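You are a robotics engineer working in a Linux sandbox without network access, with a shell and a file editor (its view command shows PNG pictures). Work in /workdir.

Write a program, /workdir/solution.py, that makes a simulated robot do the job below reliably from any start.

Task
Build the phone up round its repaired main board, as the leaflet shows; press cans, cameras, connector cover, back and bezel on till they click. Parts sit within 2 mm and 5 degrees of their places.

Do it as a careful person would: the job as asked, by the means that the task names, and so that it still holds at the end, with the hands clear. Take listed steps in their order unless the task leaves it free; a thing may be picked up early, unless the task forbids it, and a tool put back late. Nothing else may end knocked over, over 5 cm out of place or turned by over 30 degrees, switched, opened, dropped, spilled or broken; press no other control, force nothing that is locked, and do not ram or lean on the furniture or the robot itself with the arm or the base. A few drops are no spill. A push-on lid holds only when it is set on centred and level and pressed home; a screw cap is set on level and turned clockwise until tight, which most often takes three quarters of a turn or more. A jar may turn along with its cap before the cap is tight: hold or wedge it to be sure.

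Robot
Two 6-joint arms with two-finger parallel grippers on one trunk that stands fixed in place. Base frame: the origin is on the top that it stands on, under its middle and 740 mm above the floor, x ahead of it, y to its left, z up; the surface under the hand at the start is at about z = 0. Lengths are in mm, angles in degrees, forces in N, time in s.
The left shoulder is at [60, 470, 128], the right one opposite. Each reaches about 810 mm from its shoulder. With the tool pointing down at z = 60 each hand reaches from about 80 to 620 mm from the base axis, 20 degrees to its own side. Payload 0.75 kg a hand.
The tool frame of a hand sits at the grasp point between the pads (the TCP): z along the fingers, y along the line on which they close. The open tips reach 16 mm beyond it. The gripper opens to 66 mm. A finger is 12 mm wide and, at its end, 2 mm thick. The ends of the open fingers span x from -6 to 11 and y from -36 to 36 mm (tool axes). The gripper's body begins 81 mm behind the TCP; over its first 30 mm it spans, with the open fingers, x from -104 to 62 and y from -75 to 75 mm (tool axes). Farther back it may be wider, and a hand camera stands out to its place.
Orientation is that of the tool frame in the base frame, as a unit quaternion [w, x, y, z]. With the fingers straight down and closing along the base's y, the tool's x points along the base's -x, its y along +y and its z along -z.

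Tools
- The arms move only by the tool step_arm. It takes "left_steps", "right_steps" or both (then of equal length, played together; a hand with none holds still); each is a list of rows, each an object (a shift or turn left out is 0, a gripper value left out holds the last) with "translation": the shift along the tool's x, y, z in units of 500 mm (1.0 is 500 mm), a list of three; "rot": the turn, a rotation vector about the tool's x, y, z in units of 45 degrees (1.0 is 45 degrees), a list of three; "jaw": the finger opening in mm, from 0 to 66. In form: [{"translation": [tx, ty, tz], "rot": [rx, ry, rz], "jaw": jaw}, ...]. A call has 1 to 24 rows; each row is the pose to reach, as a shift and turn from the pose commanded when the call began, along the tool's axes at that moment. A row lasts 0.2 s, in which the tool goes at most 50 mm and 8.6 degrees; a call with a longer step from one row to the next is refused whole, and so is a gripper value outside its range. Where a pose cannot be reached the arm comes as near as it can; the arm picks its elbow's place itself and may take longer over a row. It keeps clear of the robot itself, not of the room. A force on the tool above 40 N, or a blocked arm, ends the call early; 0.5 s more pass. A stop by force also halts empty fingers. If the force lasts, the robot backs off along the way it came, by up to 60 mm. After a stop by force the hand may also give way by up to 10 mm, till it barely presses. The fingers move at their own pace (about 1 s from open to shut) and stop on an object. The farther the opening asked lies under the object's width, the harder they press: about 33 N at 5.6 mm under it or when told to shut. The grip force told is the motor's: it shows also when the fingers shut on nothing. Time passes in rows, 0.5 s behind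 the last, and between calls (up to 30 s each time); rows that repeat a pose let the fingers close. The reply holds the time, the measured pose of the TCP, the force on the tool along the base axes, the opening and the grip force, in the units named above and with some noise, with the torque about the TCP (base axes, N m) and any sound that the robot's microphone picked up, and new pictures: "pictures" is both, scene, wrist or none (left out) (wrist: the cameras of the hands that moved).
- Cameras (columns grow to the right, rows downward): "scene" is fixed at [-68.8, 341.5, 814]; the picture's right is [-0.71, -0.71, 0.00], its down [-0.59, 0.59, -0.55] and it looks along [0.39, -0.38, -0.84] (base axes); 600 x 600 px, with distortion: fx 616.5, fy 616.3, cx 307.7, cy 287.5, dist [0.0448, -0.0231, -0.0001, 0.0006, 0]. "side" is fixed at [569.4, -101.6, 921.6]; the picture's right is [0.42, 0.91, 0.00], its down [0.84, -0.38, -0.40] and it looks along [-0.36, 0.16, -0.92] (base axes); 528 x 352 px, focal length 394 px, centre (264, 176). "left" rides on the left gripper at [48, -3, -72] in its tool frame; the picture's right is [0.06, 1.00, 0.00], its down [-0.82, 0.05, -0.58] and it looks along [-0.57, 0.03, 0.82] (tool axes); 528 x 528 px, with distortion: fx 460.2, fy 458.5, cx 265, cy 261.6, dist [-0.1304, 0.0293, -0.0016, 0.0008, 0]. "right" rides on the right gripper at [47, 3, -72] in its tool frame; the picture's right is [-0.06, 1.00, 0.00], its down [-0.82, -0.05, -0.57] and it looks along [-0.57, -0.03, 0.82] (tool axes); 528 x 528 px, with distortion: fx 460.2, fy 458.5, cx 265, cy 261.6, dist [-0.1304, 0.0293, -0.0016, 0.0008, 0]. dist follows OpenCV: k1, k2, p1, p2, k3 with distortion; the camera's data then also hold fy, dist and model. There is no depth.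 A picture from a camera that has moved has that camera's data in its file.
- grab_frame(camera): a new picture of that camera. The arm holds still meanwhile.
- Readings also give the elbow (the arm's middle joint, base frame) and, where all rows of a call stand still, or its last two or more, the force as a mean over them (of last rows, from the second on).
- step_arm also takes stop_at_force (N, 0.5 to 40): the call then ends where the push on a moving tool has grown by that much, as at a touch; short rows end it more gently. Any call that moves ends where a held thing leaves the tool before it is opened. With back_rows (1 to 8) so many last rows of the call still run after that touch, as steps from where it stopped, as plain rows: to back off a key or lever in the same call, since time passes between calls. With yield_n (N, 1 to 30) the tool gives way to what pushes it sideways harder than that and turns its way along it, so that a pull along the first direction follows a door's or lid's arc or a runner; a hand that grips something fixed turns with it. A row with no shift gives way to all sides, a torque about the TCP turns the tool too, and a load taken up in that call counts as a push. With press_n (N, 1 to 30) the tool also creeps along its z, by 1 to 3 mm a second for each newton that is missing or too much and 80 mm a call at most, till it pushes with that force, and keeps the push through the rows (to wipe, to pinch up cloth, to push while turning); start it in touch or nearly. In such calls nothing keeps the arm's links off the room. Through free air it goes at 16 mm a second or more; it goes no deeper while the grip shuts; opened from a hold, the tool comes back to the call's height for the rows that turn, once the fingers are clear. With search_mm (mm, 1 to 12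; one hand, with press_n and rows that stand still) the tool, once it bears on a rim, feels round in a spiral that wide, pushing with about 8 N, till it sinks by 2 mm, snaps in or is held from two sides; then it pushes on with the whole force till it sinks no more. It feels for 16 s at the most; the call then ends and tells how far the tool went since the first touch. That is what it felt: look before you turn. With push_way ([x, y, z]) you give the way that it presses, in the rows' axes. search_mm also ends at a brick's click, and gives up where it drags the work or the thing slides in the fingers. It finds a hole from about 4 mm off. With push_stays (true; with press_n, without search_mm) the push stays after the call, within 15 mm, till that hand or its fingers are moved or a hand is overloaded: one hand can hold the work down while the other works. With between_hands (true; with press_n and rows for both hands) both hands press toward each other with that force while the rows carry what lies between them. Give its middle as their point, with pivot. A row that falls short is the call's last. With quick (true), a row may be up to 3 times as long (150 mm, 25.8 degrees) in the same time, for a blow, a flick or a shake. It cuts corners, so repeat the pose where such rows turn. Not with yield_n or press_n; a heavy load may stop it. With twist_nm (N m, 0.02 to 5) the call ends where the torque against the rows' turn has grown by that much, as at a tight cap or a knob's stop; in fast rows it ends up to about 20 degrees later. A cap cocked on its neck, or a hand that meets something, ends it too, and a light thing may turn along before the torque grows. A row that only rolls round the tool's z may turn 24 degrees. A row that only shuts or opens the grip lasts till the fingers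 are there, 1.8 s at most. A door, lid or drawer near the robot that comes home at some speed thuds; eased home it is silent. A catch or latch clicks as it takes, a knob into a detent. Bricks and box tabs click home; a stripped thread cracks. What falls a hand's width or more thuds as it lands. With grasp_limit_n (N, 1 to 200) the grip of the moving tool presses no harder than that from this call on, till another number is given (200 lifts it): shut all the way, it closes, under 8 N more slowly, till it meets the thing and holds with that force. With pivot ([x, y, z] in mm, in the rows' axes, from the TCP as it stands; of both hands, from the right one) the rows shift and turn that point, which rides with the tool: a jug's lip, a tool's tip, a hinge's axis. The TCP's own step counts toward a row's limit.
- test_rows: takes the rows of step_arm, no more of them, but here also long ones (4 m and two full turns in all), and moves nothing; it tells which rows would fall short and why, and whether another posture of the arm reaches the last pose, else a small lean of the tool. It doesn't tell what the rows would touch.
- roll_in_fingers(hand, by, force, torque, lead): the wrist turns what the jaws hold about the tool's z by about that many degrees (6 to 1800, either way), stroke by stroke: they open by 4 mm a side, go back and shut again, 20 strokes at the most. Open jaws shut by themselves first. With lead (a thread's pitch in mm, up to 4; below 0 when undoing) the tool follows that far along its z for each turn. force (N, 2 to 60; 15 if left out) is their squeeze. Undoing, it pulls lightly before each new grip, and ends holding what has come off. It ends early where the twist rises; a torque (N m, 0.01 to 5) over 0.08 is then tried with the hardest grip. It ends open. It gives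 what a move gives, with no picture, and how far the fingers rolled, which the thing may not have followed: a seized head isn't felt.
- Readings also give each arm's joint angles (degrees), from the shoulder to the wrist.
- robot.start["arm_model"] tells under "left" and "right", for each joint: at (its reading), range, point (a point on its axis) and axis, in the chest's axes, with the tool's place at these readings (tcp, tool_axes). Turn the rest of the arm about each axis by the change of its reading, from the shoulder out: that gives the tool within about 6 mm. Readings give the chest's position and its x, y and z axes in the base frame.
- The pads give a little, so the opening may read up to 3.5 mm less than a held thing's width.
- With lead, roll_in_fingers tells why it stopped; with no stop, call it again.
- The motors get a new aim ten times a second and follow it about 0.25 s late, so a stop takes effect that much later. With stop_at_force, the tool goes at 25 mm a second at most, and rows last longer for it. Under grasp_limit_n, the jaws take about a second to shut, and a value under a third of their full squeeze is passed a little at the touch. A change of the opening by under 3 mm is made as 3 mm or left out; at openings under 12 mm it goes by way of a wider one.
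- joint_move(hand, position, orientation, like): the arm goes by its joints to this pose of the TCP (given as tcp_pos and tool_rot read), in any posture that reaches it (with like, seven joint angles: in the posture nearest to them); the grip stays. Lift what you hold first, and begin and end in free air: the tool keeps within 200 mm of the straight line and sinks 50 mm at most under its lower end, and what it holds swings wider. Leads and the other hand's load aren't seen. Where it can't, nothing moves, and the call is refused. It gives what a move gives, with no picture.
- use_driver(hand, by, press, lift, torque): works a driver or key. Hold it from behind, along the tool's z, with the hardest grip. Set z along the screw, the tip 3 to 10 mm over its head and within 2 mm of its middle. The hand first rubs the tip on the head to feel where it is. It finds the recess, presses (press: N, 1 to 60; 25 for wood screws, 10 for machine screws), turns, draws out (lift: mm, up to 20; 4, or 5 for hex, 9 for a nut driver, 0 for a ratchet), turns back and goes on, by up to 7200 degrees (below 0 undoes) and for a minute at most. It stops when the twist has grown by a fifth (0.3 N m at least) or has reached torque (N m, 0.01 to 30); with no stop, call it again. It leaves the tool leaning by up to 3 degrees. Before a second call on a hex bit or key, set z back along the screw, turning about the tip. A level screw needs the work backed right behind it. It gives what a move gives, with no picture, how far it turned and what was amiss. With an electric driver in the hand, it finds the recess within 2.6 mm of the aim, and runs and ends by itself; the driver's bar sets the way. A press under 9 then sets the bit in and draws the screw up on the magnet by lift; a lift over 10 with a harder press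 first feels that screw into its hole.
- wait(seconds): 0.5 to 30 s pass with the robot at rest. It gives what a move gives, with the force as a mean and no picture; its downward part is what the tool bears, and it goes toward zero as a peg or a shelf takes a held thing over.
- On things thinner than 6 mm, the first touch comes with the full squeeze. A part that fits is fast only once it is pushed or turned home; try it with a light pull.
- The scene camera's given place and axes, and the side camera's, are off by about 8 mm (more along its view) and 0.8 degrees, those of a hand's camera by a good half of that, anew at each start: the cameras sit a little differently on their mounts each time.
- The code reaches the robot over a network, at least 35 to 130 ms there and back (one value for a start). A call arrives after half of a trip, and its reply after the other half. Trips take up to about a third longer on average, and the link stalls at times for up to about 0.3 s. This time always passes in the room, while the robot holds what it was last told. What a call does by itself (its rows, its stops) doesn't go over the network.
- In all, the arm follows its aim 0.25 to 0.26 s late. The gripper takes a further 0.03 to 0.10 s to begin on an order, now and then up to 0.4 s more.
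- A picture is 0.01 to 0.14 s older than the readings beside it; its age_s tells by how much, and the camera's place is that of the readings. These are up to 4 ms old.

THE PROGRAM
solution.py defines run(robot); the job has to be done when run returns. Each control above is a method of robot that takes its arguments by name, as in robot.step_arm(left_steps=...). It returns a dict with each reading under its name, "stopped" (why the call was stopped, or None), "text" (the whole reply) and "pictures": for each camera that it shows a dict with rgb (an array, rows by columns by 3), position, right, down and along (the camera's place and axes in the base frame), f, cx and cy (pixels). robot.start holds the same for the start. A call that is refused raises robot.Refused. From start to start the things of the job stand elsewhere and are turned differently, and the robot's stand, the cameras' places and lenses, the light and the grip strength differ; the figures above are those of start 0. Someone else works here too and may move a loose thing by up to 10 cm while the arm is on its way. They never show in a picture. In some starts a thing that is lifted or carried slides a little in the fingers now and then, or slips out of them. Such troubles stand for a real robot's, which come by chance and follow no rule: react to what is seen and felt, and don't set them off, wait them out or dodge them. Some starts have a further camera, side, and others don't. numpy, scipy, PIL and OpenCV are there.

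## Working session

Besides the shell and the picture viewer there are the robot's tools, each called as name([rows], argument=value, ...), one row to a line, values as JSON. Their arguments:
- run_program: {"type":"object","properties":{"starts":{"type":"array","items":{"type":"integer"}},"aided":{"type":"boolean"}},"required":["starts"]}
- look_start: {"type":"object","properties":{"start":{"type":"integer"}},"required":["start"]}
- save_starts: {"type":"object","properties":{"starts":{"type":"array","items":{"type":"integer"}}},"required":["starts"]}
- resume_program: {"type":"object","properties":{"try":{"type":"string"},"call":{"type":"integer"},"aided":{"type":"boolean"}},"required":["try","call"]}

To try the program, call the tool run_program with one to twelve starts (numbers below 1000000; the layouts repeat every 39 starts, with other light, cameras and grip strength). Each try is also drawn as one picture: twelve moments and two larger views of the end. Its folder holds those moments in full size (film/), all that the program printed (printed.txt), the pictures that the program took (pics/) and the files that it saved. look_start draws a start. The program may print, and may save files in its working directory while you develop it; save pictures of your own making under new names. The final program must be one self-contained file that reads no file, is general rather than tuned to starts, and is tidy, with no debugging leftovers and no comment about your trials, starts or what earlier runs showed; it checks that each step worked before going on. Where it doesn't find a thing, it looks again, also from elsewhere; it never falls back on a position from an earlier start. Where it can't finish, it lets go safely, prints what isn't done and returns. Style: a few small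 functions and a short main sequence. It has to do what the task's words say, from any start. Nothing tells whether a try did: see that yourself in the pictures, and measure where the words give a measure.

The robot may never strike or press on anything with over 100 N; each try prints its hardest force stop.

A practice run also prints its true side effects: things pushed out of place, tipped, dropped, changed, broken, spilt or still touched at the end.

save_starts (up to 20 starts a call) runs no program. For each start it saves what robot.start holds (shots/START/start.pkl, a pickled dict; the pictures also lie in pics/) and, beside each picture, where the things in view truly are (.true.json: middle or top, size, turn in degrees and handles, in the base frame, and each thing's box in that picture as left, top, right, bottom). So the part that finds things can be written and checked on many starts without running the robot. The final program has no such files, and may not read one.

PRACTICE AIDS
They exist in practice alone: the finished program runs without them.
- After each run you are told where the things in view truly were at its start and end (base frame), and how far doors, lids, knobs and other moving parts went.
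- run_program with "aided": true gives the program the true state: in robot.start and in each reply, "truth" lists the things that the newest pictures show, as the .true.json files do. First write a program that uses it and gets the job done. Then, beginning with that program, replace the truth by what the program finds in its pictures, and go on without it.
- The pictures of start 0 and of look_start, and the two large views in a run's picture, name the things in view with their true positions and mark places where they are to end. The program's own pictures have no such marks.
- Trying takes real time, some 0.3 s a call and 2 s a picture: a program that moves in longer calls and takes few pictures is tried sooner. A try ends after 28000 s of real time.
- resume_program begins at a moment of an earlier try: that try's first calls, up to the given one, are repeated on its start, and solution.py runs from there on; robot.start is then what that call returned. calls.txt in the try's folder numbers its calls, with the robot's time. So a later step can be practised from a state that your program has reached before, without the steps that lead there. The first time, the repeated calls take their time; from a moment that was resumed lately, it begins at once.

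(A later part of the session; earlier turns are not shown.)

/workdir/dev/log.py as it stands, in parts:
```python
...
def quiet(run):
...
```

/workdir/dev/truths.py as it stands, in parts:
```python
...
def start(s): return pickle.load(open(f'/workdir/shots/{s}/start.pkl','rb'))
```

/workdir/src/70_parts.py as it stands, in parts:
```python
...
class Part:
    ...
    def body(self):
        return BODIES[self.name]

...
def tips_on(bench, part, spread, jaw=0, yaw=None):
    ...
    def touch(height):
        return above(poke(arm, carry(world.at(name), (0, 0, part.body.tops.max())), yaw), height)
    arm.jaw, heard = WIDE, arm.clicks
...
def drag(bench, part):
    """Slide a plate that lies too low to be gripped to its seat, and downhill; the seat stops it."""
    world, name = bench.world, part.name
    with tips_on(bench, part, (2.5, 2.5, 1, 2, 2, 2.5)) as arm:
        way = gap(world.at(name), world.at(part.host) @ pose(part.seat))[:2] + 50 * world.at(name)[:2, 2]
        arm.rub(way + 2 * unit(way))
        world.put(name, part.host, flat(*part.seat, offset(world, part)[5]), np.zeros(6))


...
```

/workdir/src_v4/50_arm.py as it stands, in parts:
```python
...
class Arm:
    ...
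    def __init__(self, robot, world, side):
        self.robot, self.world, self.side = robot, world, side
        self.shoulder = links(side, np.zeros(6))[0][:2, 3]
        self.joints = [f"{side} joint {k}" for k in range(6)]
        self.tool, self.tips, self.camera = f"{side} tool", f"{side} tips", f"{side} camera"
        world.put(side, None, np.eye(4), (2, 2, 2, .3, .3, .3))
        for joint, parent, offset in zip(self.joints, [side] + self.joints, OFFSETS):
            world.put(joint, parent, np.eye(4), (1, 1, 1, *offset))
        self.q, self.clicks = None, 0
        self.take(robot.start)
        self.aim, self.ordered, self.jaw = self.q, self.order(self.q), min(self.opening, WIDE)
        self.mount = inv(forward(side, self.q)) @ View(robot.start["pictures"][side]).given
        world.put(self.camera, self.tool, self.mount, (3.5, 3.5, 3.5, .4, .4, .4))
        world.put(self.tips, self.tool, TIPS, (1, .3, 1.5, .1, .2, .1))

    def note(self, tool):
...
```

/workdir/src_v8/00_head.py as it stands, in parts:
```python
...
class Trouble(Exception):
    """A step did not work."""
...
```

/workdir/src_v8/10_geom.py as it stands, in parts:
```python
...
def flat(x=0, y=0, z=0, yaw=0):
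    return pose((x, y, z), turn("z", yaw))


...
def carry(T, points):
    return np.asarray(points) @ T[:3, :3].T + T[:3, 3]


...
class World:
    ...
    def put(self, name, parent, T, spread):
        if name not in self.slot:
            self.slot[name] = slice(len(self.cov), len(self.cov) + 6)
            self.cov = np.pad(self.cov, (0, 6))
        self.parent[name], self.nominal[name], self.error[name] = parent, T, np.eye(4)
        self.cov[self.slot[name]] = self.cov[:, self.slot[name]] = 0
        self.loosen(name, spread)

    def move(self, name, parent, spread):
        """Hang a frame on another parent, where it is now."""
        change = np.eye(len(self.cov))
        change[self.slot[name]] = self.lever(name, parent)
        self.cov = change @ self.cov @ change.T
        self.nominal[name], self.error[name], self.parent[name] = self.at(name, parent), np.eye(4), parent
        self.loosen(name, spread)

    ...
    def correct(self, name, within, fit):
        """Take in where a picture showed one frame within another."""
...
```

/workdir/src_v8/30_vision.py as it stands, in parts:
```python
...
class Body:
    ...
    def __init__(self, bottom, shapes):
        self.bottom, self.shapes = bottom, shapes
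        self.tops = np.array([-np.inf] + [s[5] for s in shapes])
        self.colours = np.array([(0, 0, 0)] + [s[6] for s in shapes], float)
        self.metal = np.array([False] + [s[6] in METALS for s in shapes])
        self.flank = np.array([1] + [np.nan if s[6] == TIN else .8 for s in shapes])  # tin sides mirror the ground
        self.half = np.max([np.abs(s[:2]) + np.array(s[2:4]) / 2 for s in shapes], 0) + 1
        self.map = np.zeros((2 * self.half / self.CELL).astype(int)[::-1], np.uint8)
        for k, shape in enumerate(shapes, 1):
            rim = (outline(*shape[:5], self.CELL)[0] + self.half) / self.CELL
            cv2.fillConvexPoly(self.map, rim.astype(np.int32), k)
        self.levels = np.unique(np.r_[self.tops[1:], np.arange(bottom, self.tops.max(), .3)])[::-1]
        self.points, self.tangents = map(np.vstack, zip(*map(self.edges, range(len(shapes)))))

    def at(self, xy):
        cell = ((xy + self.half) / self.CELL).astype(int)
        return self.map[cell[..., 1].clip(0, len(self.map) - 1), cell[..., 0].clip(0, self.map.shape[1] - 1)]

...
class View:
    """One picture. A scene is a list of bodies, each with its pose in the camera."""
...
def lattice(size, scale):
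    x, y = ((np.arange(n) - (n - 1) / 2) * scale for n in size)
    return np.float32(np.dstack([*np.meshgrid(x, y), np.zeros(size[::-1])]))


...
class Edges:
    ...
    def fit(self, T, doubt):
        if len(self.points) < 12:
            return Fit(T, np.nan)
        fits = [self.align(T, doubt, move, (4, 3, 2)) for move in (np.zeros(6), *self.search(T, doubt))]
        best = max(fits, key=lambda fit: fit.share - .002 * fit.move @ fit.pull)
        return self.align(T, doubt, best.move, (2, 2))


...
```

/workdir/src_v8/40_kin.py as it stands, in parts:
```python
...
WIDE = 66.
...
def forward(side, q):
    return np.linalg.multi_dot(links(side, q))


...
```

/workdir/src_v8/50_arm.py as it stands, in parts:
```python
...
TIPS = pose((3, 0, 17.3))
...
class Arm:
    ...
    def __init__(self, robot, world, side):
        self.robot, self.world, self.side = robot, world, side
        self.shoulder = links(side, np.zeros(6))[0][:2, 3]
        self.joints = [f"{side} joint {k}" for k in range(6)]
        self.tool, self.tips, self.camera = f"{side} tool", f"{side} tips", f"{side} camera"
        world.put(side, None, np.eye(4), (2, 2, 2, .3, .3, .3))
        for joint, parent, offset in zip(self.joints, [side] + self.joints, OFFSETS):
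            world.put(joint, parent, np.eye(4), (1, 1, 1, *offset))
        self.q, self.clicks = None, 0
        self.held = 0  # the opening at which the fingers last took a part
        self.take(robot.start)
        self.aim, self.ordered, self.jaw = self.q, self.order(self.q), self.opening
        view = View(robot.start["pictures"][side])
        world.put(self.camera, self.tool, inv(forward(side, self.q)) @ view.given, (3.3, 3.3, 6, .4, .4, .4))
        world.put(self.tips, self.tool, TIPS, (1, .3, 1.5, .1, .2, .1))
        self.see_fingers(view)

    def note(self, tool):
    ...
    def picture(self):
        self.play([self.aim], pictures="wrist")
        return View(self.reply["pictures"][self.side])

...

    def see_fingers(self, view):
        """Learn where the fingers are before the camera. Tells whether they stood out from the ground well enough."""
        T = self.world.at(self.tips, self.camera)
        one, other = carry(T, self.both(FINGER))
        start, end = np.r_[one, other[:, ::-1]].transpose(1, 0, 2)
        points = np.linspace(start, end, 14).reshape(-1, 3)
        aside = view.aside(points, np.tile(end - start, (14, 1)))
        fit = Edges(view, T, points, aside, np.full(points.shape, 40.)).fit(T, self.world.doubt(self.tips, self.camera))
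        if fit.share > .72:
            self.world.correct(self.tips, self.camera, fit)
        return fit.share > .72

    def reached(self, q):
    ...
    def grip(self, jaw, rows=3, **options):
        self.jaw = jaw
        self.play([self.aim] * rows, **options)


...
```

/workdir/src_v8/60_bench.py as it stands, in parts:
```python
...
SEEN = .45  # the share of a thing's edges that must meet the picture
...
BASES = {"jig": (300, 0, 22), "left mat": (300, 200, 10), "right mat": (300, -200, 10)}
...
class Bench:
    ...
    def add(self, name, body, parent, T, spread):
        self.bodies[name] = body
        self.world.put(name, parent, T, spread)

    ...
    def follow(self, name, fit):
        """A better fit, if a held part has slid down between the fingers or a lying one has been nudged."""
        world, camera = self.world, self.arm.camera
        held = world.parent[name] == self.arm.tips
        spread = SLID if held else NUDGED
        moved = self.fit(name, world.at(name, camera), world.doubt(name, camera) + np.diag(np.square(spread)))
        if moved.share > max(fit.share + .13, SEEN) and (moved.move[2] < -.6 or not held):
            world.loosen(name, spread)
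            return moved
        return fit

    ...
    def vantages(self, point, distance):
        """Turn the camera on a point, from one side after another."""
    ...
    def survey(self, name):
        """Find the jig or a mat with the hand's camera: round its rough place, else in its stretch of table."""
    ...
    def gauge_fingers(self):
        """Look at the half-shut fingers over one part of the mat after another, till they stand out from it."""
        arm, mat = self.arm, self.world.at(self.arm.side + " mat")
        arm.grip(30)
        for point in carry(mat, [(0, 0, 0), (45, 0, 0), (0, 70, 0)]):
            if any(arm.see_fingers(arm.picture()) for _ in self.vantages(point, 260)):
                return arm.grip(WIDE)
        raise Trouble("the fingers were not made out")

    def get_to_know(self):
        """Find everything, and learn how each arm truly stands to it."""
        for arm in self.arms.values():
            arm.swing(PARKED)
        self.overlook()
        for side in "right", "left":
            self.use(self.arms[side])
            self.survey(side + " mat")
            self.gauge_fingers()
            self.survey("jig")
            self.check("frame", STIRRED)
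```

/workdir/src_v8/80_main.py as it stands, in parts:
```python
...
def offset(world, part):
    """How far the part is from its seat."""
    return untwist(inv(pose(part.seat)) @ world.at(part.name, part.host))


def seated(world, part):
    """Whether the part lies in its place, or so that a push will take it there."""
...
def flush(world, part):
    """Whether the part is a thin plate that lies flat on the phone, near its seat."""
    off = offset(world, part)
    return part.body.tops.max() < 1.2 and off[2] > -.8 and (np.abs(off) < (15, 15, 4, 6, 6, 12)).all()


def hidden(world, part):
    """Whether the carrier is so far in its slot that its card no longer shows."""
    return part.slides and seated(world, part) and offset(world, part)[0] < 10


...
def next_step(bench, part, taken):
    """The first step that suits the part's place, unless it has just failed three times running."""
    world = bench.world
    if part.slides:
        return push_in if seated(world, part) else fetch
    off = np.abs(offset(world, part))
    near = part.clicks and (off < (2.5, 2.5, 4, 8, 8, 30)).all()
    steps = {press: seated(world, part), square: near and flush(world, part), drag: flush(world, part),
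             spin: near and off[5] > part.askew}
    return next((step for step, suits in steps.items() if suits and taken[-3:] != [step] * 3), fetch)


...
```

```bash
cd /workdir && python3 - <<'E'
def sub(p,a,b):
    s=open(p).read(); assert s.count(a)==1,(p,a,s.count(a)); open(p,'w').write(s.replace(a,b))
sub('src/50_arm.py','''        view = View(robot.start["pictures"][side])
        world.put(self.camera, self.tool, inv(forward(side, self.q)) @ view.given, (3.3, 3.3, 6, .4, .4, .4))
        world.put(self.tips, self.tool, TIPS, (1, .3, 1.5, .1, .2, .1))
        self.see_fingers(view)
''','''        mount = inv(forward(side, self.q)) @ View(robot.start["pictures"][side]).given
        world.put(self.camera, self.tool, mount, (3.3, 3.3, 6, .4, .4, .4))
        world.put(self.tips, self.tool, TIPS, (1, .3, 1.5, .1, .2, .1))
''')
sub('src/50_arm.py','''    def see_fingers(self, view):
        """Learn where the fingers are before the camera. Tells whether they stood out from the ground well enough."""
        T = self.world.at(self.tips, self.camera)
''','''    def see_fingers(self, share):
        """Learn where the fingers are before the camera, if this share of their outline stands out from the ground."""
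        view, T = self.picture(), self.world.at(self.tips, self.camera)
''')
sub('src/50_arm.py','''        if fit.share > .72:
            self.world.correct(self.tips, self.camera, fit)
        return fit.share > .72
''','''        if fit.share > share:
            self.world.correct(self.tips, self.camera, fit)
        return fit.share > share
''')
sub('src/60_bench.py','''        """Look at the half-shut fingers over one part of the mat after another, till they stand out from it."""
        arm, mat = self.arm, self.world.at(self.arm.side + " mat")
        arm.grip(30)
        for point in carry(mat, [(0, 0, 0), (45, 0, 0), (0, 70, 0)]):
            if any(arm.see_fingers(arm.picture()) for _ in self.vantages(point, 260)):
                return arm.grip(WIDE)
        raise Trouble("the fingers were not made out")
''','''        """Look at the open and the half-shut fingers over one ground after another, asking a little less each time."""
        points = np.add(BASES[self.arm.side + " mat"], [(0, 0, 0), (-50, 50, 0), (-50, -50, 0)])
        for jaw, share in (WIDE, .92), (30, .85):
            self.arm.grip(jaw)
            grounds = (point for point in points for _ in self.vantages(point, 260))
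            if not any(self.arm.see_fingers(share - k / 50) for k, _ in enumerate(grounds)):
                raise Trouble("the fingers were not made out")
        self.arm.grip(WIDE)
''')
sub('src/60_bench.py','''            self.survey(side + " mat")
            self.gauge_fingers()
''','''            self.gauge_fingers()
            self.survey(side + " mat")
''')
sub('src/60_bench.py','''        if moved.share > max(fit.share + .13, SEEN) and (moved.move[2] < -.6 or not held):
''','''        if moved.share > max(fit.share + .13, SEEN + .13 * norm(moved.move[:2])) and (moved.move[2] < -.6 or not held):
''')
sub('src/30_vision.py','''        self.levels = np.unique(''','''        self.crown = self.tops[self.at(lattice((5, 5), 2.5)[..., :2])].max()  # what a fingertip on its middle meets
        self.levels = np.unique(''')
sub('src/70_parts.py','(0, 0, part.body.tops.max())), yaw)','(0, 0, part.body.crown)), yaw)')
sub('src/70_parts.py','''    """Slide a plate that lies too low to be gripped to its seat, and downhill; the seat stops it."""''','''    """Slide a part to its seat, and downhill, with the fingertips on it; the seat stops it."""''')
sub('src/80_main.py','''def hidden(world, part):''','''def perched(world, part):
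    """Whether the part has come down on the rim of its pocket."""
    return not part.clicks and (np.abs(offset(world, part)) < (3.5, 3.5, 5, 20, 20, 6)).all()


def hidden(world, part):''')
sub('src/80_main.py','''    steps = {press: seated(world, part), square: near and flush(world, part), drag: flush(world, part),
             spin: near and off[5] > part.askew}''','''    steps = {press: seated(world, part), square: near and flush(world, part),
             drag: flush(world, part) or perched(world, part), spin: near and off[5] > part.askew}''')
E
awk 'length>120' src/*.py; cat dev/e36.py
cat > dev/e39.py <<'E'
PARTS=[p for p in PARTS if not p.clicks and not p.slides and p.name!='coil plate']
_pl=place; MIS=set(); RNG=[None]
def place(b,part,host,seat):
    if RNG[0] is None: RNG[0]=np.random.default_rng(int(abs(b.robot.start['left_tcp_pos'][0]*100+b.world.at('left mat')[0,3]*10)))
    if part.name not in MIS and host==part.host:
        MIS.add(part.name); a=RNG[0].integers(0,8)*np.pi/4; d=1.7*np.array([np.cos(a),np.sin(a)]); print('force',part.name,d)
        seat=flat(*d,1.5)@seat
    _pl(b,part,host,seat)
_dr=drag
def drag(b,part):
    o=offset(b.world,part); print('drag from',o); _dr(b,part); print('  -> ',offset(b.world,part))
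run=quiet(run)
E
grep -n "_pic=\|def _pc" dev/log.py; ./mk.sh e39
```

```text
PARTS=PARTS[:6]
KEY={'large can':'large shield','small can':'small shield','large camera':'large camera','small camera':'small camera','connector cover':'connector cover'}
def true(b,name):
    r=b.robot.grab_frame(camera='scene')
    return [(t['centre'],t['yaw'],t['tilt']) for t in r.get('truth',[]) if KEY[name] in t['name']]
def _a_drag2(f,tag):
    def g(b,part):
        o=offset(b.world,part); t=now(b); f(b,part); print(tag,part.name,b.arm.side,o[[0,1,2,5]],'->',offset(b.world,part)[[0,1,2,5]],'t=%.0f-%.0f'%(t,now(b)),PUSH)
    return g
spin=_a_drag2(spin,'spin')
_ns=next_step
def next_step(b,part,taken): return _ns(b,part,[fetch,fetch,None]+taken if part.name in ('large can','connector cover') else taken)
_install=install; RNG=[0]
def install(b,part):
    if part.name not in ('large can','connector cover','small can'): return _install(b,part)
    g=RNG[0]
    d=flat(0,0,0,g.choice([-1,1])*(g.uniform(9,16) if 'cover' in part.name else g.uniform(5,9)))
    try:
        arm,grip,_=choose_grip(b,part); b.use(arm); pick(b,part,grip); rise(arm,28)
        place(b,part,part.host,pose(part.seat)@d@flat(z=.2))
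    except Trouble as e: print(e); recover(b,part)
    print('SET',part.name,untwist(d)[5].round(),offset(b.world,part))
    _install(b,part); print('DONE',part.name,'t=%.0f'%now(b))
_run=run
def run(robot):
    RNG[0]=np.random.default_rng(int(abs(sum(robot.start['left_tcp_pos']))*10)+int(robot.start['pictures']['scene']['rgb'].sum()))
    _run(robot)
run=quiet(run)
32:_pic=Arm.picture
33:def _pc(self):
built
```

run_program(starts=[98,103,102,75,88,83,86,71])

```text
start 98: the program ran to its end; ended at 756 s after 492 calls; force stops 0; side effects: none; picture: runs/057_start98/film.png
truly, at the start (base frame, mm): repaired main board middle [200.0, 190.0, 16.0], turned -75.0 degrees; phone earpiece middle [337.0, 140.0, 15.0], turned -75.0 degrees; coin motor middle [221.0, 113.0, 15.0], turned -75.0 degrees; loudspeaker box middle [368.0, 239.0, 16.0], turned -75.0 degrees; small charging board middle [386.0, 172.0, 15.0], turned -75.0 degrees; flat phone battery middle [235.0, -222.0, 15.0], turned -57.0 degrees; charging coil plate middle [302.0, -178.0, 13.0], turned -57.0 degrees; sim card carrier middle [367.0, -122.0, 15.0], turned -57.0 degrees; large shield can middle [261.0, 216.0, 14.0], turned -75.0 degrees; small shield can middle [272.0, 173.0, 14.0], turned -75.0 degrees; connector cover middle [284.0, 126.0, 14.0], turned -75.0 degrees; large camera middle [314.0, 230.0, 15.0], turned -75.0 degrees; small camera middle [325.0, 187.0, 15.0], turned -75.0 degrees; teal phone back middle [328.0, -274.0, 14.0], turned -57.0 degrees; camera bezel middle [410.0, -180.0, 14.0], turned -57.0 degrees; open phone frame middle [358.0, 0.0, 27.0], turned -90.0 degrees
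truly, at the end (base frame, mm): repaired main board middle [400.0, 0.0, 28.0], turned -90.0 degrees; phone earpiece middle [425.0, 0.0, 27.0], turned -90.0 degrees; coin motor middle [316.0, 17.0, 27.0], turned -86.0 degrees; loudspeaker box middle [297.0, 16.0, 28.0], turned -90.0 degrees; small charging board middle [297.0, -13.0, 27.0], turned -90.0 degrees; flat phone battery middle [352.0, -1.0, 27.0], turned -90.0 degrees; charging coil plate middle [302.0, -178.0, 13.0], turned -57.0 degrees; sim card carrier middle [367.0, -122.0, 15.0], turned -57.0 degrees; large shield can middle [261.0, 216.0, 14.0], turned -75.0 degrees; small shield can middle [272.0, 173.0, 14.0], turned -75.0 degrees; connector cover middle [284.0, 126.0, 14.0], turned -75.0 degrees; large camera middle [314.0, 230.0, 15.0], turned -75.0 degrees; small camera middle [325.0, 187.0, 15.0], turned -75.0 degrees; teal phone back middle [328.0, -274.0, 14.0], turned -57.0 degrees; camera bezel middle [410.0, -180.0, 14.0], turned -57.0 degrees; small heat pad middle [275.0, -503.0, 10.0], turned -90.0 degrees
force main board [-1.2 -1.2]
BAD placed main board on frame [ 0.97  1.34 -0.56 -0.03  0.8  -0.87]
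drag from [-0.23  0.13  0.94 -0.03  0.8  -0.87]
  ->  [-0.69  0.76 -0.31 -0.02 -0.29 -0.05]
force coin motor [1.7 0. ]
BAD placed coin motor on frame [-0.22 -0.54 -0.09  0.06 -0.09  0.01]
drag from [ 1.48 -0.54  1.41  0.06 -0.09  0.01]
  ->  [-0.52 -0.07 -0.27 -0.49  0.37  0.03]
force earpiece [1.2 1.2]
BAD placed earpiece on frame [-1.47 -1.61 -0.47 -0.08 -0.32  1.03]
drag from [-0.27 -0.41  1.03 -0.08 -0.32  1.03]
  ->  [-0.53  0.23  0.03 -0.17  0.06  1.64]
force charging board [0.  1.7]
BAD placed charging board on frame [ 0.05 -0.03  0.08  0.35 -0.31  0.91]
drag from [ 0.05  1.67  1.58  0.35 -0.31  0.91]
  ->  [-0.26 -0.72 -0.45 -0.41  0.25 -0.37]
force loudspeaker [-1.2  1.2]
BAD placed loudspeaker on frame [ 0.56 -1.48 -0.4   0.21  0.86 -0.48]
drag from [-0.64 -0.28  1.1   0.21  0.86 -0.48]
  ->  [ 0.5   0.27 -0.15 -0.38 -0.19  0.  ]
force battery [-1.7  0. ]
The phone is built up.

start 103: the program ran to its end; ended at 830 s after 520 calls; force stops 0; side effects: none; picture: runs/057_start103/film.png
truly, at the start (base frame, mm): repaired main board middle [255.0, 249.0, 16.0], turned -110.0 degrees; phone earpiece middle [340.0, 130.0, 15.0], turned -110.0 degrees; coin motor middle [228.0, 173.0, 15.0], turned -110.0 degrees; loudspeaker box middle [422.0, 195.0, 16.0], turned -110.0 degrees; small charging board middle [398.0, 129.0, 15.0], turned -110.0 degrees; flat phone battery middle [260.0, -222.0, 15.0], turned -69.0 degrees; charging coil plate middle [334.0, -193.0, 13.0], turned -69.0 degrees; sim card carrier middle [409.0, -151.0, 15.0], turned -69.0 degrees; large shield can middle [320.0, 236.0, 14.0], turned -110.0 degrees; small shield can middle [305.0, 194.0, 14.0], turned -110.0 degrees; connector cover middle [289.0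, 149.0, 14.0], turned -110.0 degrees; large camera middle [372.0, 218.0, 15.0], turned -110.0 degrees; small camera middle [357.0, 175.0, 15.0], turned -110.0 degrees; teal phone back middle [341.0, -293.0, 14.0], turned -69.0 degrees; camera bezel middle [440.0, -216.0, 14.0], turned -69.0 degrees; open phone frame middle [358.0, 0.0, 27.0], turned -90.0 degrees
truly, at the end (base frame, mm): repaired main board middle [399.0, 1.0, 28.0], turned -91.0 degrees; phone earpiece middle [424.0, 1.0, 29.0], turned -92.0 degrees; coin motor middle [316.0, 17.0, 27.0], turned -95.0 degrees; loudspeaker box middle [422.0, 195.0, 16.0], turned -110.0 degrees; small charging board middle [398.0, 129.0, 15.0], turned -110.0 degrees; flat phone battery middle [260.0, -222.0, 15.0], turned -69.0 degrees; charging coil plate middle [334.0, -193.0, 13.0], turned -69.0 degrees; sim card carrier middle [409.0, -151.0, 15.0], turned -69.0 degrees; large shield can middle [320.0, 236.0, 14.0], turned -110.0 degrees; small shield can middle [305.0, 194.0, 14.0], turned -110.0 degrees; connector cover middle [289.0, 149.0, 14.0], turned -110.0 degrees; large camera middle [372.0, 218.0, 15.0], turned -110.0 degrees; small camera middle [357.0, 175.0, 15.0], turned -110.0 degrees; teal phone back middle [341.0, -293.0, 14.0], turned -69.0 degrees; camera bezel middle [440.0, -216.0, 14.0], turned -69.0 degrees; small heat pad middle [275.0, -503.0, 10.0], turned -90.0 degrees
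 is not where it should be
confirm earpiece False [396.   3.  26.] -> [396.6   2.5  25.7] tilt 15 t=444
confirm earpiece False [396.   3.  28.] -> [395.4   3.9  28.9] tilt 14 t=458
confirm earpiece False [399. -14.  27.] -> [399.2 -14.8  27.3] tilt 1 t=464
confirm earpiece False [427.   5.  25.] -> [426.    3.6  25. ] tilt 1 t=475
confirm earpiece False [434.   5.  27.] -> [432.4   5.1  27.2] tilt 9 t=481
confirm earpiece False [400. -13.  28.] -> [398.8 -15.6  27.2] tilt 1 t=494
confirm earpiece False [400. -13.  28.] -> [398.9 -11.3  27.2] tilt 0 t=500
confirm earpiece True [396.   3.  27.] -> [395.3   4.1  27.6] tilt 11 t=511
earpiece: the earpiece is not where it should be
confirm earpiece False [395.   4.  27.] -> [395.6   4.   28.4] tilt 14 t=561
confirm earpiece True [428.   5.  27.] -> [427.1   4.8  27.4] tilt 33 t=573
regrip earpiece 12.6 [0.26 0.37 2.98]
earpiece: the earpiece is not where it should be
confirm earpiece False [426.   5.  28.] -> [427.4   5.   28. ] tilt 35 t=649
confirm earpiece False [399.  26.  27.] -> [398.8  25.7  27.2] tilt 1 t=662
confirm earpiece False [399. -14.  27.] -> [398.6 -13.8  27.2] tilt 1 t=668
confirm earpiece False [434.   5.  25.] -> [432.5   4.3  25.5] tilt 0 t=679
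confirm earpiece False [396.   4.  27.] -> [396.5   5.5  26.5] tilt 0 t=684
confirm earpiece False [401. -13.  28.] -> [398.7 -14.6  27.1] tilt 0 t=696
confirm earpiece False [401. -13.  28.] -> [398.6 -10.9  27.2] tilt 0 t=702
confirm earpiece False [433.   5.  27.] -> [431.1   5.9  29.6] tilt 15 t=712
confirm earpiece False [396.   5.  27.] -> [396.1   7.2  26.5] tilt 0 t=720
confirm earpiece False [427.   6.  25.] -> [429.2   5.7  25.2] tilt 0 t=732
confirm earpiece False [397.  24.  27.] -> [393.   25.6  26.8] tilt 0 t=737
confirm earpiece False [399. -14.  27.] -> [398.7 -14.8  27.1] tilt 1 t=749
confirm earpiece False [399. -14.  27.] -> [398.5 -14.1  27.1] tilt 1 t=754
confirm earpiece False [ 410. -140.   15.] -> [ 413.4 -143.9   14.5] tilt 0 t=786
confirm earpiece False [ 285. -200.   13.] -> [ 284.5 -200.6   12.8] tilt 48 t=791
confirm earpiece False [ 425. -220.   12.] -> [ 425.1 -220.    11.6] tilt 40 t=802
confirm earpiece False [ 425. -220.   12.] -> [ 424.9 -220.    11.9] tilt 40 t=808
confirm earpiece False [ 410. -140.   15.] -> [ 409.9 -145.6   14.4] tilt 0 t=820
confirm earpiece False [ 410. -140.   15.] -> [ 409.9 -145.6   14.4] tilt 0 t=825
Not done, as the earpiece was not found: earpiece, charging board, loudspeaker, battery

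start 102: the program ran to its end; ended at 734 s after 522 calls; force stops 0; side effects: none; picture: runs/057_start102/film.png
truly, at the start (base frame, mm): repaired main board middle [184.0, 196.0, 16.0], turned -106.0 degrees; phone earpiece middle [277.0, 84.0, 15.0], turned -106.0 degrees; coin motor middle [162.0, 119.0, 15.0], turned -106.0 degrees; loudspeaker box middle [354.0, 154.0, 16.0], turned -106.0 degrees; small charging board middle [335.0, 87.0, 15.0], turned -106.0 degrees; flat phone battery middle [188.0, -193.0, 15.0], turned -98.0 degrees; charging coil plate middle [267.0, -205.0, 13.0], turned -98.0 degrees; sim card carrier middle [353.0, -206.0, 15.0], turned -98.0 degrees; large shield can middle [249.0, 188.0, 14.0], turned -106.0 degrees; small shield can middle [237.0, 145.0, 14.0], turned -106.0 degrees; connector cover middle [224.0, 99.0, 14.0], turned -106.0 degrees; large camera middle [302.0, 174.0, 15.0], turned -106.0 degrees; small camera middle [290.0, 130.0, 15.0], turned -106.0 degrees; teal phone back middle [224.0, -295.0, 14.0], turned -98.0 degrees; camera bezel middle [347.0, -278.0, 14.0], turned -98.0 degrees; open phone frame middle [308.0, -50.0, 27.0], turned -90.0 degrees
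truly, at the end (base frame, mm): repaired main board middle [350.0, -50.0, 28.0], turned -90.0 degrees; phone earpiece middle [375.0, -50.0, 27.0], turned -89.0 degrees; coin motor middle [266.0, -33.0, 27.0], turned -88.0 degrees; loudspeaker box middle [248.0, -32.0, 28.0], turned -90.0 degrees; small charging board middle [247.0, -61.0, 27.0], turned -90.0 degrees; flat phone battery middle [302.0, -49.0, 27.0], turned -90.0 degrees; charging coil plate middle [267.0, -205.0, 13.0], turned -98.0 degrees; sim card carrier middle [353.0, -206.0, 15.0], turned -98.0 degrees; large shield can middle [249.0, 188.0, 14.0], turned -105.0 degrees; small shield can middle [237.0, 145.0, 14.0], turned -105.0 degrees; connector cover middle [224.0, 99.0, 14.0], turned -105.0 degrees; large camera middle [302.0, 174.0, 15.0], turned -105.0 degrees; small camera middle [290.0, 130.0, 15.0], turned -105.0 degrees; teal phone back middle [224.0, -295.0, 14.0], turned -98.0 degrees; camera bezel middle [347.0, -278.0, 14.0], turned -98.0 degrees; wide parts board middle [260.0, -255.0, 7.0], turned -98.0 degrees
force main board [ 1.2 -1.2]
force coin motor [-1.7  0. ]
BAD placed coin motor on frame [ 1.71 -0.73 -0.33 -0.15  0.23  0.  ]
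drag from [ 0.01 -0.73  1.17 -0.15  0.23  0.  ]
  ->  [ 0.33  0.03 -0.34 -0.36 -0.59  0.02]
force earpiece [-1.2  1.2]
BAD placed earpiece on frame [ 1.58 -1.61 -0.61  0.24  0.16  0.26]
drag from [ 0.38 -0.41  0.89  0.24  0.16  0.26]
  ->  [ 0.06 -0.61 -0.22 -0.38 -0.16  1.3 ]
force charging board [1.7 0. ]
BAD placed charging board on frame [-0.42  0.25  0.08  0.21 -0.35  1.69]
drag from [ 1.28  0.25  1.58  0.21 -0.35  1.69]
  ->  [-0.32 -0.7  -0.25 -0.27  0.37 -0.23]
force loudspeaker [1.7 0. ]
BAD placed loudspeaker on frame [-1.15  0.34 -0.26 -0.12 -0.71  0.3 ]
drag from [ 0.55  0.34  1.24 -0.12 -0.71  0.3 ]
  ->  [-0.73  0.47 -0.08 -0.38  0.38 -0.43]
force battery [1.7 0. ]
BAD placed battery on frame [ 0.45  0.3  -0.18 -1.12 -0.99  0.61]
drag from [ 2.15  0.3   1.32 -1.12 -0.99  0.61]
  ->  [-0.43  0.46  0.31  0.51  0.09  0.2 ]
The phone is built up.

start 75: the program ran to its end; ended at 1659 s after 1042 calls; force stops 0; side effects: none; picture: runs/057_start75/film.png
truly, at the start (base frame, mm): repaired main board middle [268.0, 154.0, 16.0], turned -95.0 degrees; phone earpiece middle [380.0, 60.0, 15.0], turned -95.0 degrees; coin motor middle [261.0, 74.0, 15.0], turned -95.0 degrees; loudspeaker box middle [443.0, 143.0, 16.0], turned -95.0 degrees; small charging board middle [437.0, 73.0, 15.0], turned -95.0 degrees; flat phone battery middle [282.0, -199.0, 15.0], turned -110.0 degrees; charging coil plate middle [357.0, -226.0, 13.0], turned -110.0 degrees; sim card carrier middle [441.0, -244.0, 15.0], turned -110.0 degrees; large shield can middle [334.0, 158.0, 14.0], turned -95.0 degrees; small shield can middle [330.0, 113.0, 14.0], turned -95.0 degrees; connector cover middle [325.0, 65.0, 14.0], turned -95.0 degrees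; large camera middle [389.0, 153.0, 15.0], turned -95.0 degrees; small camera middle [385.0, 108.0, 15.0], turned -95.0 degrees; teal phone back middle [296.0, -306.0, 14.0], turned -110.0 degrees; camera bezel middle [421.0, -313.0, 14.0], turned -110.0 degrees; open phone frame middle [358.0, -50.0, 27.0], turned -90.0 degrees
truly, at the end (base frame, mm): repaired main board middle [399.0, -50.0, 28.0], turned -90.0 degrees; phone earpiece middle [424.0, -51.0, 27.0], turned -90.0 degrees; loudspeaker box middle [297.0, -31.0, 31.0], turned -90.0 degrees; small charging board middle [296.0, -62.0, 27.0], turned -90.0 degrees; flat phone battery middle [282.0, -199.0, 15.0], turned -110.0 degrees; charging coil plate middle [357.0, -226.0, 13.0], turned -110.0 degrees; sim card carrier middle [441.0, -244.0, 15.0], turned -110.0 degrees; large shield can middle [334.0, 157.0, 14.0], turned -95.0 degrees; small shield can middle [330.0, 112.0, 14.0], turned -95.0 degrees; connector cover middle [326.0, 64.0, 14.0], turned -95.0 degrees; large camera middle [389.0, 152.0, 15.0], turned -95.0 degrees; small camera middle [385.0, 107.0, 15.0], turned -95.0 degrees; teal phone back middle [296.0, -306.0, 14.0], turned -110.0 degrees; camera bezel middle [421.0, -313.0, 14.0], turned -110.0 degrees; wide parts board middle [340.0, -273.0, 7.0], turned -110.0 degrees; black spacer middle [343.0, -527.0, 10.0], turned -90.0 degrees
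 2.07  0.38  1.23  1.73]
loudspeaker: the loudspeaker is not where it should be
confirm loudspeaker False [302. -35.  25.] -> [303.8 -35.7  25.5] tilt 1 t=1031
confirm loudspeaker False [410. -33.  30.] -> [410.7 -33.3  30.3] tilt 14 t=1050
confirm loudspeaker False [392. -34.  30.] -> [391.8 -34.4  30.1] tilt 19 t=1057
confirm loudspeaker False [304. -35.  26.] -> [304.  -35.5  25. ] tilt 6 t=1072
confirm loudspeaker True [303. -35.  25.] -> [303.1 -35.4  25.4] tilt 2 t=1080
drag from [ 1.07  1.22  0.1  -1.55 -1.04  0.4 ]
loudspeaker: the loudspeaker is not where it should be
confirm loudspeaker False [303. -36.  25.] -> [303.  -36.   26.3] tilt 5 t=1123
confirm loudspeaker True [303. -35.  25.] -> [303.3 -36.1  25.4] tilt 2 t=1136
drag from [ 1.6   1.6   0.06 -1.3  -0.85  0.34]
loudspeaker: the loudspeaker is not where it should be
confirm loudspeaker False [303. -36.  25.] -> [303.1 -36.   26. ] tilt 4 t=1178
confirm loudspeaker False [303. -36.  27.] -> [302.8 -36.4  27.8] tilt 9 t=1201
confirm loudspeaker False [409. -33.  30.] -> [412.3 -32.8  31.8] tilt 5 t=1207
confirm loudspeaker True [303. -35.  25.] -> [303.  -35.5  25.4] tilt 2 t=1225
loudspeaker: the loudspeaker cannot be gripped where it lies
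confirm loudspeaker False [303. -36.  25.] -> [302.9 -36.1  26.4] tilt 6 t=1264
confirm loudspeaker True [303. -36.  26.] -> [302.  -36.6  28.1] tilt 15 t=1277
drag from [  2.1    0.29   2.75 -12.07  -8.32   0.81]
BAD dragged loudspeaker right [-1.17  6.4   1.11 -0.94  1.28  0.17]
  ->  [-1.17  6.4   1.11 -0.94  1.28  0.17]
grip loudspeaker left [0.   0.   2.43] yaw 180 lean 4 frame
BAD placed loudspeaker on frame [ 0.96  1.    1.06 -0.13 -1.39  0.08]
drag from [ 0.96  1.    1.06 -0.13 -1.39  0.08]
BAD dragged loudspeaker right [ 1.65 -0.13  1.25  0.9   1.5   0.62]
  ->  [ 1.65 -0.13  1.25  0.9   1.5   0.62]
drag from [ 1.65 -0.13  1.25  0.9   1.5   0.62]
BAD dragged loudspeaker right [1.41 0.36 1.28 0.93 1.67 0.42]
  ->  [1.41 0.36 1.28 0.93 1.67 0.42]
drag from [1.41 0.36 1.28 0.93 1.67 0.42]
BAD dragged loudspeaker right [1.64 0.02 1.13 0.84 1.63 0.45]
  ->  [1.64 0.02 1.13 0.84 1.63 0.45]
loudspeaker: the loudspeaker cannot be gripped where it lies
confirm loudspeaker True [302. -36.  26.] -> [301.4 -36.3  27.2] tilt 2 t=1608
drag from [ 2.1  -0.32  1.9   1.06  1.64  0.17]
BAD dragged loudspeaker right [-1.28  0.93  1.4   0.52  1.49  0.24]
  ->  [-1.28  0.93  1.4   0.52  1.49  0.24]
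Not done, as the loudspeaker would not go in: loudspeaker, battery

start 88: the program ran to its end; ended at 819 s after 525 calls; force stops 0; side effects: none; picture: runs/057_start88/film.png
truly, at the start (base frame, mm): repaired main board middle [238.0, 176.0, 16.0], turned -78.0 degrees; phone earpiece middle [373.0, 120.0, 15.0], turned -78.0 degrees; coin motor middle [255.0, 98.0, 15.0], turned -78.0 degrees; loudspeaker box middle [408.0, 217.0, 16.0], turned -78.0 degrees; small charging board middle [423.0, 149.0, 15.0], turned -78.0 degrees; flat phone battery middle [246.0, -150.0, 15.0], turned -82.0 degrees; charging coil plate middle [325.0, -139.0, 13.0], turned -82.0 degrees; sim card carrier middle [408.0, -116.0, 15.0], turned -82.0 degrees; large shield can middle [300.0, 199.0, 14.0], turned -78.0 degrees; small shield can middle [309.0, 155.0, 14.0], turned -78.0 degrees; connector cover middle [319.0, 108.0, 14.0], turned -78.0 degrees; large camera middle [353.0, 211.0, 15.0], turned -78.0 degrees; small camera middle [363.0, 167.0, 15.0], turned -78.0 degrees; teal phone back middle [308.0, -238.0, 14.0], turned -82.0 degrees; camera bezel middle [422.0, -187.0, 14.0], turned -82.0 degrees; open phone frame middle [358.0, 0.0, 27.0], turned -90.0 degrees
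truly, at the end (base frame, mm): repaired main board middle [400.0, -1.0, 28.0], turned -90.0 degrees; phone earpiece middle [425.0, 0.0, 27.0], turned -92.0 degrees; coin motor middle [316.0, 16.0, 27.0], turned -92.0 degrees; loudspeaker box middle [298.0, 17.0, 28.0], turned -90.0 degrees; small charging board middle [298.0, -13.0, 27.0], turned -90.0 degrees; flat phone battery middle [352.0, -1.0, 27.0], turned -90.0 degrees; charging coil plate middle [325.0, -139.0, 13.0], turned -82.0 degrees; sim card carrier middle [408.0, -116.0, 15.0], turned -82.0 degrees; large shield can middle [300.0, 199.0, 14.0], turned -78.0 degrees; small shield can middle [309.0, 155.0, 14.0], turned -78.0 degrees; connector cover middle [319.0, 108.0, 14.0], turned -78.0 degrees; large camera middle [353.0, 211.0, 15.0], turned -78.0 degrees; small camera middle [363.0, 167.0, 15.0], turned -78.0 degrees; teal phone back middle [308.0, -238.0, 14.0], turned -82.0 degrees; camera bezel middle [422.0, -187.0, 14.0], turned -82.0 degrees; small heat pad middle [275.0, -503.0, 10.0], turned -90.0 degrees
force main board [-1.2 -1.2]
BAD placed main board on frame [ 0.69  1.27 -0.67 -0.18  0.45 -0.62]
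drag from [-0.51  0.07  0.83 -0.18  0.45 -0.62]
  ->  [ 0.69  0.75 -0.17 -0.2  -0.25 -0.18]
force coin motor [-1.2  1.2]
BAD placed coin motor on frame [ 0.26 -1.02 -0.23  0.11  0.15 -0.01]
drag from [-0.94  0.18  1.27  0.11  0.15 -0.01]
  ->  [ 0.36  0.07 -0.33 -0.39  0.57 -0.03]
force earpiece [ 1.2 -1.2]
BAD placed earpiece on frame [-0.14  0.71  0.2  -0.14 -0.35  0.89]
drag from [ 1.06 -0.5   1.7  -0.14 -0.35  0.89]
  ->  [-0.31 -0.17 -0.18 -0.16  0.58 -1.29]
force charging board [-0.  -1.7]
BAD placed charging board on frame [ 0.8  -0.22  0.13 -0.21  0.03  0.99]
drag from [ 0.8  -1.92  1.63 -0.21  0.03  0.99]
charging board: the charging board is not where it should be
confirm charging board False [298. -11.  27.] -> [299.2 -11.   26.9] tilt 1 t=502
confirm charging board True [299. -11.  28.] -> [298.7 -10.9  27.5] tilt 17 t=516
drag from [  0.23  -1.59   2.36 -16.64  -1.29  -1.79]
  ->  [ 0.31  0.15 -0.06  0.13 -0.   -0.48]
force loudspeaker [-1.2 -1.2]
BAD placed loudspeaker on frame [ 0.52  0.99 -0.36 -0.34  0.84 -0.01]
drag from [-0.68 -0.21  1.14 -0.34  0.84 -0.01]
  ->  [ 0.57  0.28 -0.09 -0.41 -0.16 -0.1 ]
force battery [-0.  -1.7]
BAD placed battery on frame [ 0.64 -0.12  0.97 -0.52  0.57  0.12]
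drag from [ 0.64 -1.82  2.47 -0.52  0.57  0.12]
  ->  [ 0.44  0.36  0.09  0.47 -0.15 -0.33]
The phone is built up.

start 83: the program ran to its end; ended at 774 s after 492 calls; force stops 0; side effects: none; picture: runs/057_start83/film.png
truly, at the start (base frame, mm): repaired main board middle [215.0, 150.0, 16.0], turned -91.0 degrees; phone earpiece middle [334.0, 66.0, 15.0], turned -91.0 degrees; coin motor middle [214.0, 70.0, 15.0], turned -91.0 degrees; loudspeaker box middle [390.0, 153.0, 16.0], turned -91.0 degrees; small charging board middle [390.0, 83.0, 15.0], turned -91.0 degrees; flat phone battery middle [167.0, -189.0, 15.0], turned -81.0 degrees; charging coil plate middle [246.0, -177.0, 13.0], turned -81.0 degrees; sim card carrier middle [328.0, -151.0, 15.0], turned -81.0 degrees; large shield can middle [280.0, 159.0, 14.0], turned -91.0 degrees; small shield can middle [280.0, 114.0, 14.0], turned -91.0 degrees; connector cover middle [279.0, 66.0, 14.0], turned -91.0 degrees; large camera middle [335.0, 159.0, 15.0], turned -91.0 degrees; small camera middle [335.0, 114.0, 15.0], turned -91.0 degrees; teal phone back middle [232.0, -275.0, 14.0], turned -81.0 degrees; camera bezel middle [345.0, -222.0, 14.0], turned -81.0 degrees; open phone frame middle [308.0, -50.0, 27.0], turned -90.0 degrees
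truly, at the end (base frame, mm): repaired main board middle [349.0, -50.0, 28.0], turned -90.0 degrees; phone earpiece middle [374.0, -50.0, 27.0], turned -92.0 degrees; coin motor middle [266.0, -33.0, 27.0], turned -88.0 degrees; loudspeaker box middle [245.0, -33.0, 31.0], turned -90.0 degrees; small charging board middle [246.0, -62.0, 27.0], turned -90.0 degrees; flat phone battery middle [167.0, -189.0, 15.0], turned -81.0 degrees; charging coil plate middle [246.0, -177.0, 13.0], turned -81.0 degrees; sim card carrier middle [328.0, -151.0, 15.0], turned -81.0 degrees; large shield can middle [280.0, 159.0, 14.0], turned -91.0 degrees; small shield can middle [280.0, 114.0, 14.0], turned -91.0 degrees; connector cover middle [279.0, 66.0, 14.0], turned -91.0 degrees; large camera middle [335.0, 159.0, 15.0], turned -91.0 degrees; small camera middle [335.0, 114.0, 15.0], turned -91.0 degrees; teal phone back middle [232.0, -275.0, 14.0], turned -81.0 degrees; camera bezel middle [345.0, -222.0, 14.0], turned -81.0 degrees; black spacer middle [293.0, -527.0, 10.0], turned -90.0 degrees
force main board [ 1.2 -1.2]
BAD placed main board on frame [-0.31  1.63  0.3   0.1  -0.28 -2.25]
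drag from [ 0.89  0.43  1.8   0.1  -0.28 -2.25]
  ->  [-0.82  0.03 -0.13  0.   -0.38 -0.01]
force coin motor [1.7 0. ]
BAD placed coin motor on frame [-1.51 -0.81 -0.24 -0.19 -0.26 -0.  ]
drag from [ 0.19 -0.81  1.26 -0.19 -0.26 -0.  ]
  ->  [-0.34  0.24 -0.19 -0.45 -0.47  0.03]
force earpiece [-1.2  1.2]
BAD placed earpiece on frame [ 0.66 -1.93 -0.93 -0.41  0.2  -0.78]
drag from [-0.54 -0.73  0.57 -0.41  0.2  -0.78]
  ->  [-0.16 -0.12 -0.12 -0.23 -0.03 -1.78]
force charging board [-1.2  1.2]
BAD placed charging board on frame [ 1.29 -0.54  0.22  0.28 -0.07  0.06]
drag from [ 0.09  0.67  1.72  0.28 -0.07  0.06]
  ->  [ 0.1  -0.86 -0.24 -0.33  0.17 -0.22]
regrip loudspeaker 17.9 [-0.79 -0.01 -0.06]
force loudspeaker [-0.  -1.7]
BAD placed loudspeaker on frame [ 0.13  1.61  0.04 -0.39 -0.02  0.07]
drag from [ 0.13 -0.09  1.54 -0.39 -0.02  0.07]
loudspeaker: the loudspeaker is not where it should be
confirm loudspeaker False [247. -33.  27.] -> [246.4 -32.3  26.9] tilt 1 t=656
confirm loudspeaker False [353. -31.  31.] -> [358.3 -34.9  31.1] tilt 6 t=675
confirm loudspeaker False [336. -32.  28.] -> [337.9 -31.9  27.6] tilt 13 t=681
confirm loudspeaker False [247. -33.  25.] -> [247.  -33.   25.2] tilt 0 t=694
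confirm loudspeaker False [246. -33.  25.] -> [247.1 -33.   25.2] tilt 0 t=700
confirm loudspeaker False [246. -33.  25.] -> [247.2 -33.2  25.2] tilt 0 t=713
confirm loudspeaker False [246. -33.  25.] -> [247.2 -33.2  25.2] tilt 0 t=722
Not done, as the loudspeaker was not found: loudspeaker, battery

start 86: the program ran to its end; ended at 680 s after 461 calls; force stops 0; side effects: none; picture: runs/057_start86/film.png
truly, at the start (base frame, mm): repaired main board middle [187.0, 149.0, 16.0], turned -68.0 degrees; phone earpiece middle [330.0, 116.0, 15.0], turned -68.0 degrees; coin motor middle [217.0, 75.0, 15.0], turned -68.0 degrees; loudspeaker box middle [348.0, 218.0, 16.0], turned -68.0 degrees; small charging board middle [374.0, 153.0, 15.0], turned -68.0 degrees; flat phone battery middle [194.0, -181.0, 15.0], turned -118.0 degrees; charging coil plate middle [264.0, -219.0, 13.0], turned -118.0 degrees; sim card carrier middle [345.0, -248.0, 15.0], turned -118.0 degrees; large shield can middle [244.0, 182.0, 14.0], turned -68.0 degrees; small shield can middle [261.0, 141.0, 14.0], turned -68.0 degrees; connector cover middle [278.0, 96.0, 14.0], turned -68.0 degrees; large camera middle [295.0, 203.0, 15.0], turned -68.0 degrees; small camera middle [312.0, 161.0, 15.0], turned -68.0 degrees; teal phone back middle [193.0, -288.0, 14.0], turned -118.0 degrees; camera bezel middle [316.0, -314.0, 14.0], turned -118.0 degrees; open phone frame middle [308.0, -50.0, 27.0], turned -90.0 degrees
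truly, at the end (base frame, mm): repaired main board middle [350.0, -50.0, 28.0], turned -90.0 degrees; phone earpiece middle [373.0, -50.0, 29.0], turned -90.0 degrees; coin motor middle [266.0, -32.0, 27.0], turned -88.0 degrees; loudspeaker box middle [247.0, -32.0, 28.0], turned -90.0 degrees; small charging board middle [247.0, -61.0, 27.0], turned -90.0 degrees; flat phone battery middle [302.0, -49.0, 27.0], turned -90.0 degrees; charging coil plate middle [264.0, -219.0, 13.0], turned -118.0 degrees; sim card carrier middle [345.0, -248.0, 15.0], turned -118.0 degrees; large shield can middle [244.0, 182.0, 14.0], turned -68.0 degrees; small shield can middle [261.0, 140.0, 14.0], turned -68.0 degrees; connector cover middle [278.0, 96.0, 14.0], turned -68.0 degrees; large camera middle [295.0, 202.0, 15.0], turned -68.0 degrees; small camera middle [312.0, 161.0, 15.0], turned -68.0 degrees; teal phone back middle [193.0, -288.0, 14.0], turned -118.0 degrees; camera bezel middle [316.0, -314.0, 14.0], turned -118.0 degrees; wide parts board middle [241.0, -263.0, 7.0], turned -118.0 degrees
force main board [ 1.2 -1.2]
BAD placed main board on frame [-0.38  1.32  0.09  0.1  -0.83 -0.96]
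drag from [ 0.82  0.11  1.59  0.1  -0.83 -0.96]
  ->  [ 0.07  0.37 -0.33 -0.03 -0.11 -0.34]
force coin motor [1.2 1.2]
BAD placed coin motor on frame [-0.22 -0.96 -0.24  0.05 -0.09  0.  ]
drag from [ 0.99  0.24  1.26  0.05 -0.09  0.  ]
  ->  [-0.18 -0.05 -0.21 -0.41 -0.4   0.01]
force earpiece [0.  1.7]
force charging board [1.2 1.2]
BAD placed charging board on frame [-1.24 -1.89 -0.53 -0.35 -0.15 -0.66]
drag from [-0.03 -0.68  0.97 -0.35 -0.15 -0.66]
  ->  [-0.27  0.16 -0.18 -0.28 -0.   -0.32]
force loudspeaker [-1.2 -1.2]
BAD placed loudspeaker on frame [ 2.64  0.95  0.5  -0.49  0.91  0.33]
drag from [ 1.44 -0.25  2.   -0.49  0.91  0.33]
  ->  [ 0.09  0.39 -0.23 -0.29  0.05 -0.02]
force battery [1.7 0. ]
BAD placed battery on frame [-0.49  0.43 -0.39 -0.76 -3.48  0.44]
drag from [ 1.21  0.43  1.11 -0.76 -3.48  0.44]
  ->  [-0.47  0.25 -0.06  0.23  0.39  0.36]
The phone is built up.

start 71: the program ran to its end; ended at 779 s after 513 calls; force stops 0; side effects: none; picture: runs/057_start71/film.png
truly, at the start (base frame, mm): repaired main board middle [152.0, 257.0, 16.0], turned -116.0 degrees; phone earpiece middle [223.0, 130.0, 15.0], turned -116.0 degrees; coin motor middle [117.0, 185.0, 15.0], turned -116.0 degrees; loudspeaker box middle [311.0, 185.0, 16.0], turned -116.0 degrees; small charging board middle [280.0, 122.0, 15.0], turned -116.0 degrees; flat phone battery middle [144.0, -135.0, 15.0], turned -82.0 degrees; charging coil plate middle [223.0, -124.0, 13.0], turned -82.0 degrees; sim card carrier middle [306.0, -100.0, 15.0], turned -82.0 degrees; large shield can middle [214.0, 237.0, 14.0], turned -116.0 degrees; small shield can middle [195.0, 197.0, 14.0], turned -116.0 degrees; connector cover middle [174.0,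 154.0, 14.0], turned -116.0 degrees; large camera middle [264.0, 213.0, 15.0], turned -116.0 degrees; small camera middle [244.0, 173.0, 15.0], turned -116.0 degrees; teal phone back middle [206.0, -222.0, 14.0], turned -82.0 degrees; camera bezel middle [320.0, -171.0, 14.0], turned -82.0 degrees; thumb nut middle [341.0, -477.0, 12.0], turned -90.0 degrees
truly, at the end (base frame, mm): repaired main board middle [349.0, 0.0, 28.0], turned -90.0 degrees; coin motor middle [265.0, 16.0, 27.0], turned -85.0 degrees; loudspeaker box middle [247.0, 17.0, 28.0], turned -90.0 degrees; small charging board middle [247.0, -13.0, 27.0], turned -89.0 degrees; flat phone battery middle [301.0, -1.0, 27.0], turned -90.0 degrees; charging coil plate middle [223.0, -124.0, 13.0], turned -82.0 degrees; sim card carrier middle [306.0, -100.0, 15.0], turned -82.0 degrees; large shield can middle [214.0, 237.0, 14.0], turned -116.0 degrees; small shield can middle [195.0, 197.0, 14.0], turned -116.0 degrees; connector cover middle [174.0, 154.0, 14.0], turned -116.0 degrees; large camera middle [264.0, 213.0, 15.0], turned -116.0 degrees; small camera middle [244.0, 173.0, 15.0], turned -116.0 degrees; teal phone back middle [206.0, -222.0, 14.0], turned -82.0 degrees; camera bezel middle [320.0, -171.0, 14.0], turned -82.0 degrees; black spacer middle [293.0, -477.0, 10.0], turned -90.0 degrees; thumb nut middle [341.0, -477.0, 12.0], turned -90.0 degrees
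force main board [-0.  -1.7]
BAD placed main board on frame [ 0.3  -0.28  0.24 -0.55  0.05 -0.03]
drag from [ 0.3  -1.98  1.74 -0.55  0.05 -0.03]
  ->  [-0.72  0.64 -0.28  0.07 -0.37 -0.07]
force coin motor [-1.2  1.2]
BAD placed coin motor on frame [ 1.51 -1.84 -0.49 -0.1   0.24 -0.  ]
drag from [ 0.31 -0.64  1.01 -0.1   0.24 -0.  ]
  ->  [ 0.09  0.16 -0.02 -0.33  0.32  0.01]
force earpiece [ 1.2 -1.2]
BAD placed earpiece on frame [-0.98  0.16 -0.09 -0.28 -0.24  0.01]
drag from [ 0.22 -1.04  1.41 -0.28 -0.24  0.01]
  ->  [-0.38  0.55  0.   -0.07 -0.07  0.18]
force charging board [1.7 0. ]
BAD placed charging board on frame [-0.26  0.21  0.12  0.02 -0.27  1.36]
drag from [ 1.44  0.21  1.62  0.02 -0.27  1.36]
  ->  [ 0.28  0.14 -0.19 -0.14  0.23  0.32]
force loudspeaker [-1.2 -1.2]
BAD placed loudspeaker on frame [ 0.16  1.61 -0.49 -0.34  1.03 -0.24]
drag from [-1.04  0.41  1.01 -0.34  1.03 -0.24]
  ->  [ 0.35  0.52 -0.3  -0.38  0.07  0.03]
force battery [0.  1.7]
BAD placed battery on frame [-0.35 -0.21  0.65  1.28 -0.    0.33]
drag from [-0.35  1.49  2.15  1.28 -0.    0.33]
  ->  [ 0.17 -0.18 -0.74 -0.37  1.68  0.2 ]
The phone is built up.
```

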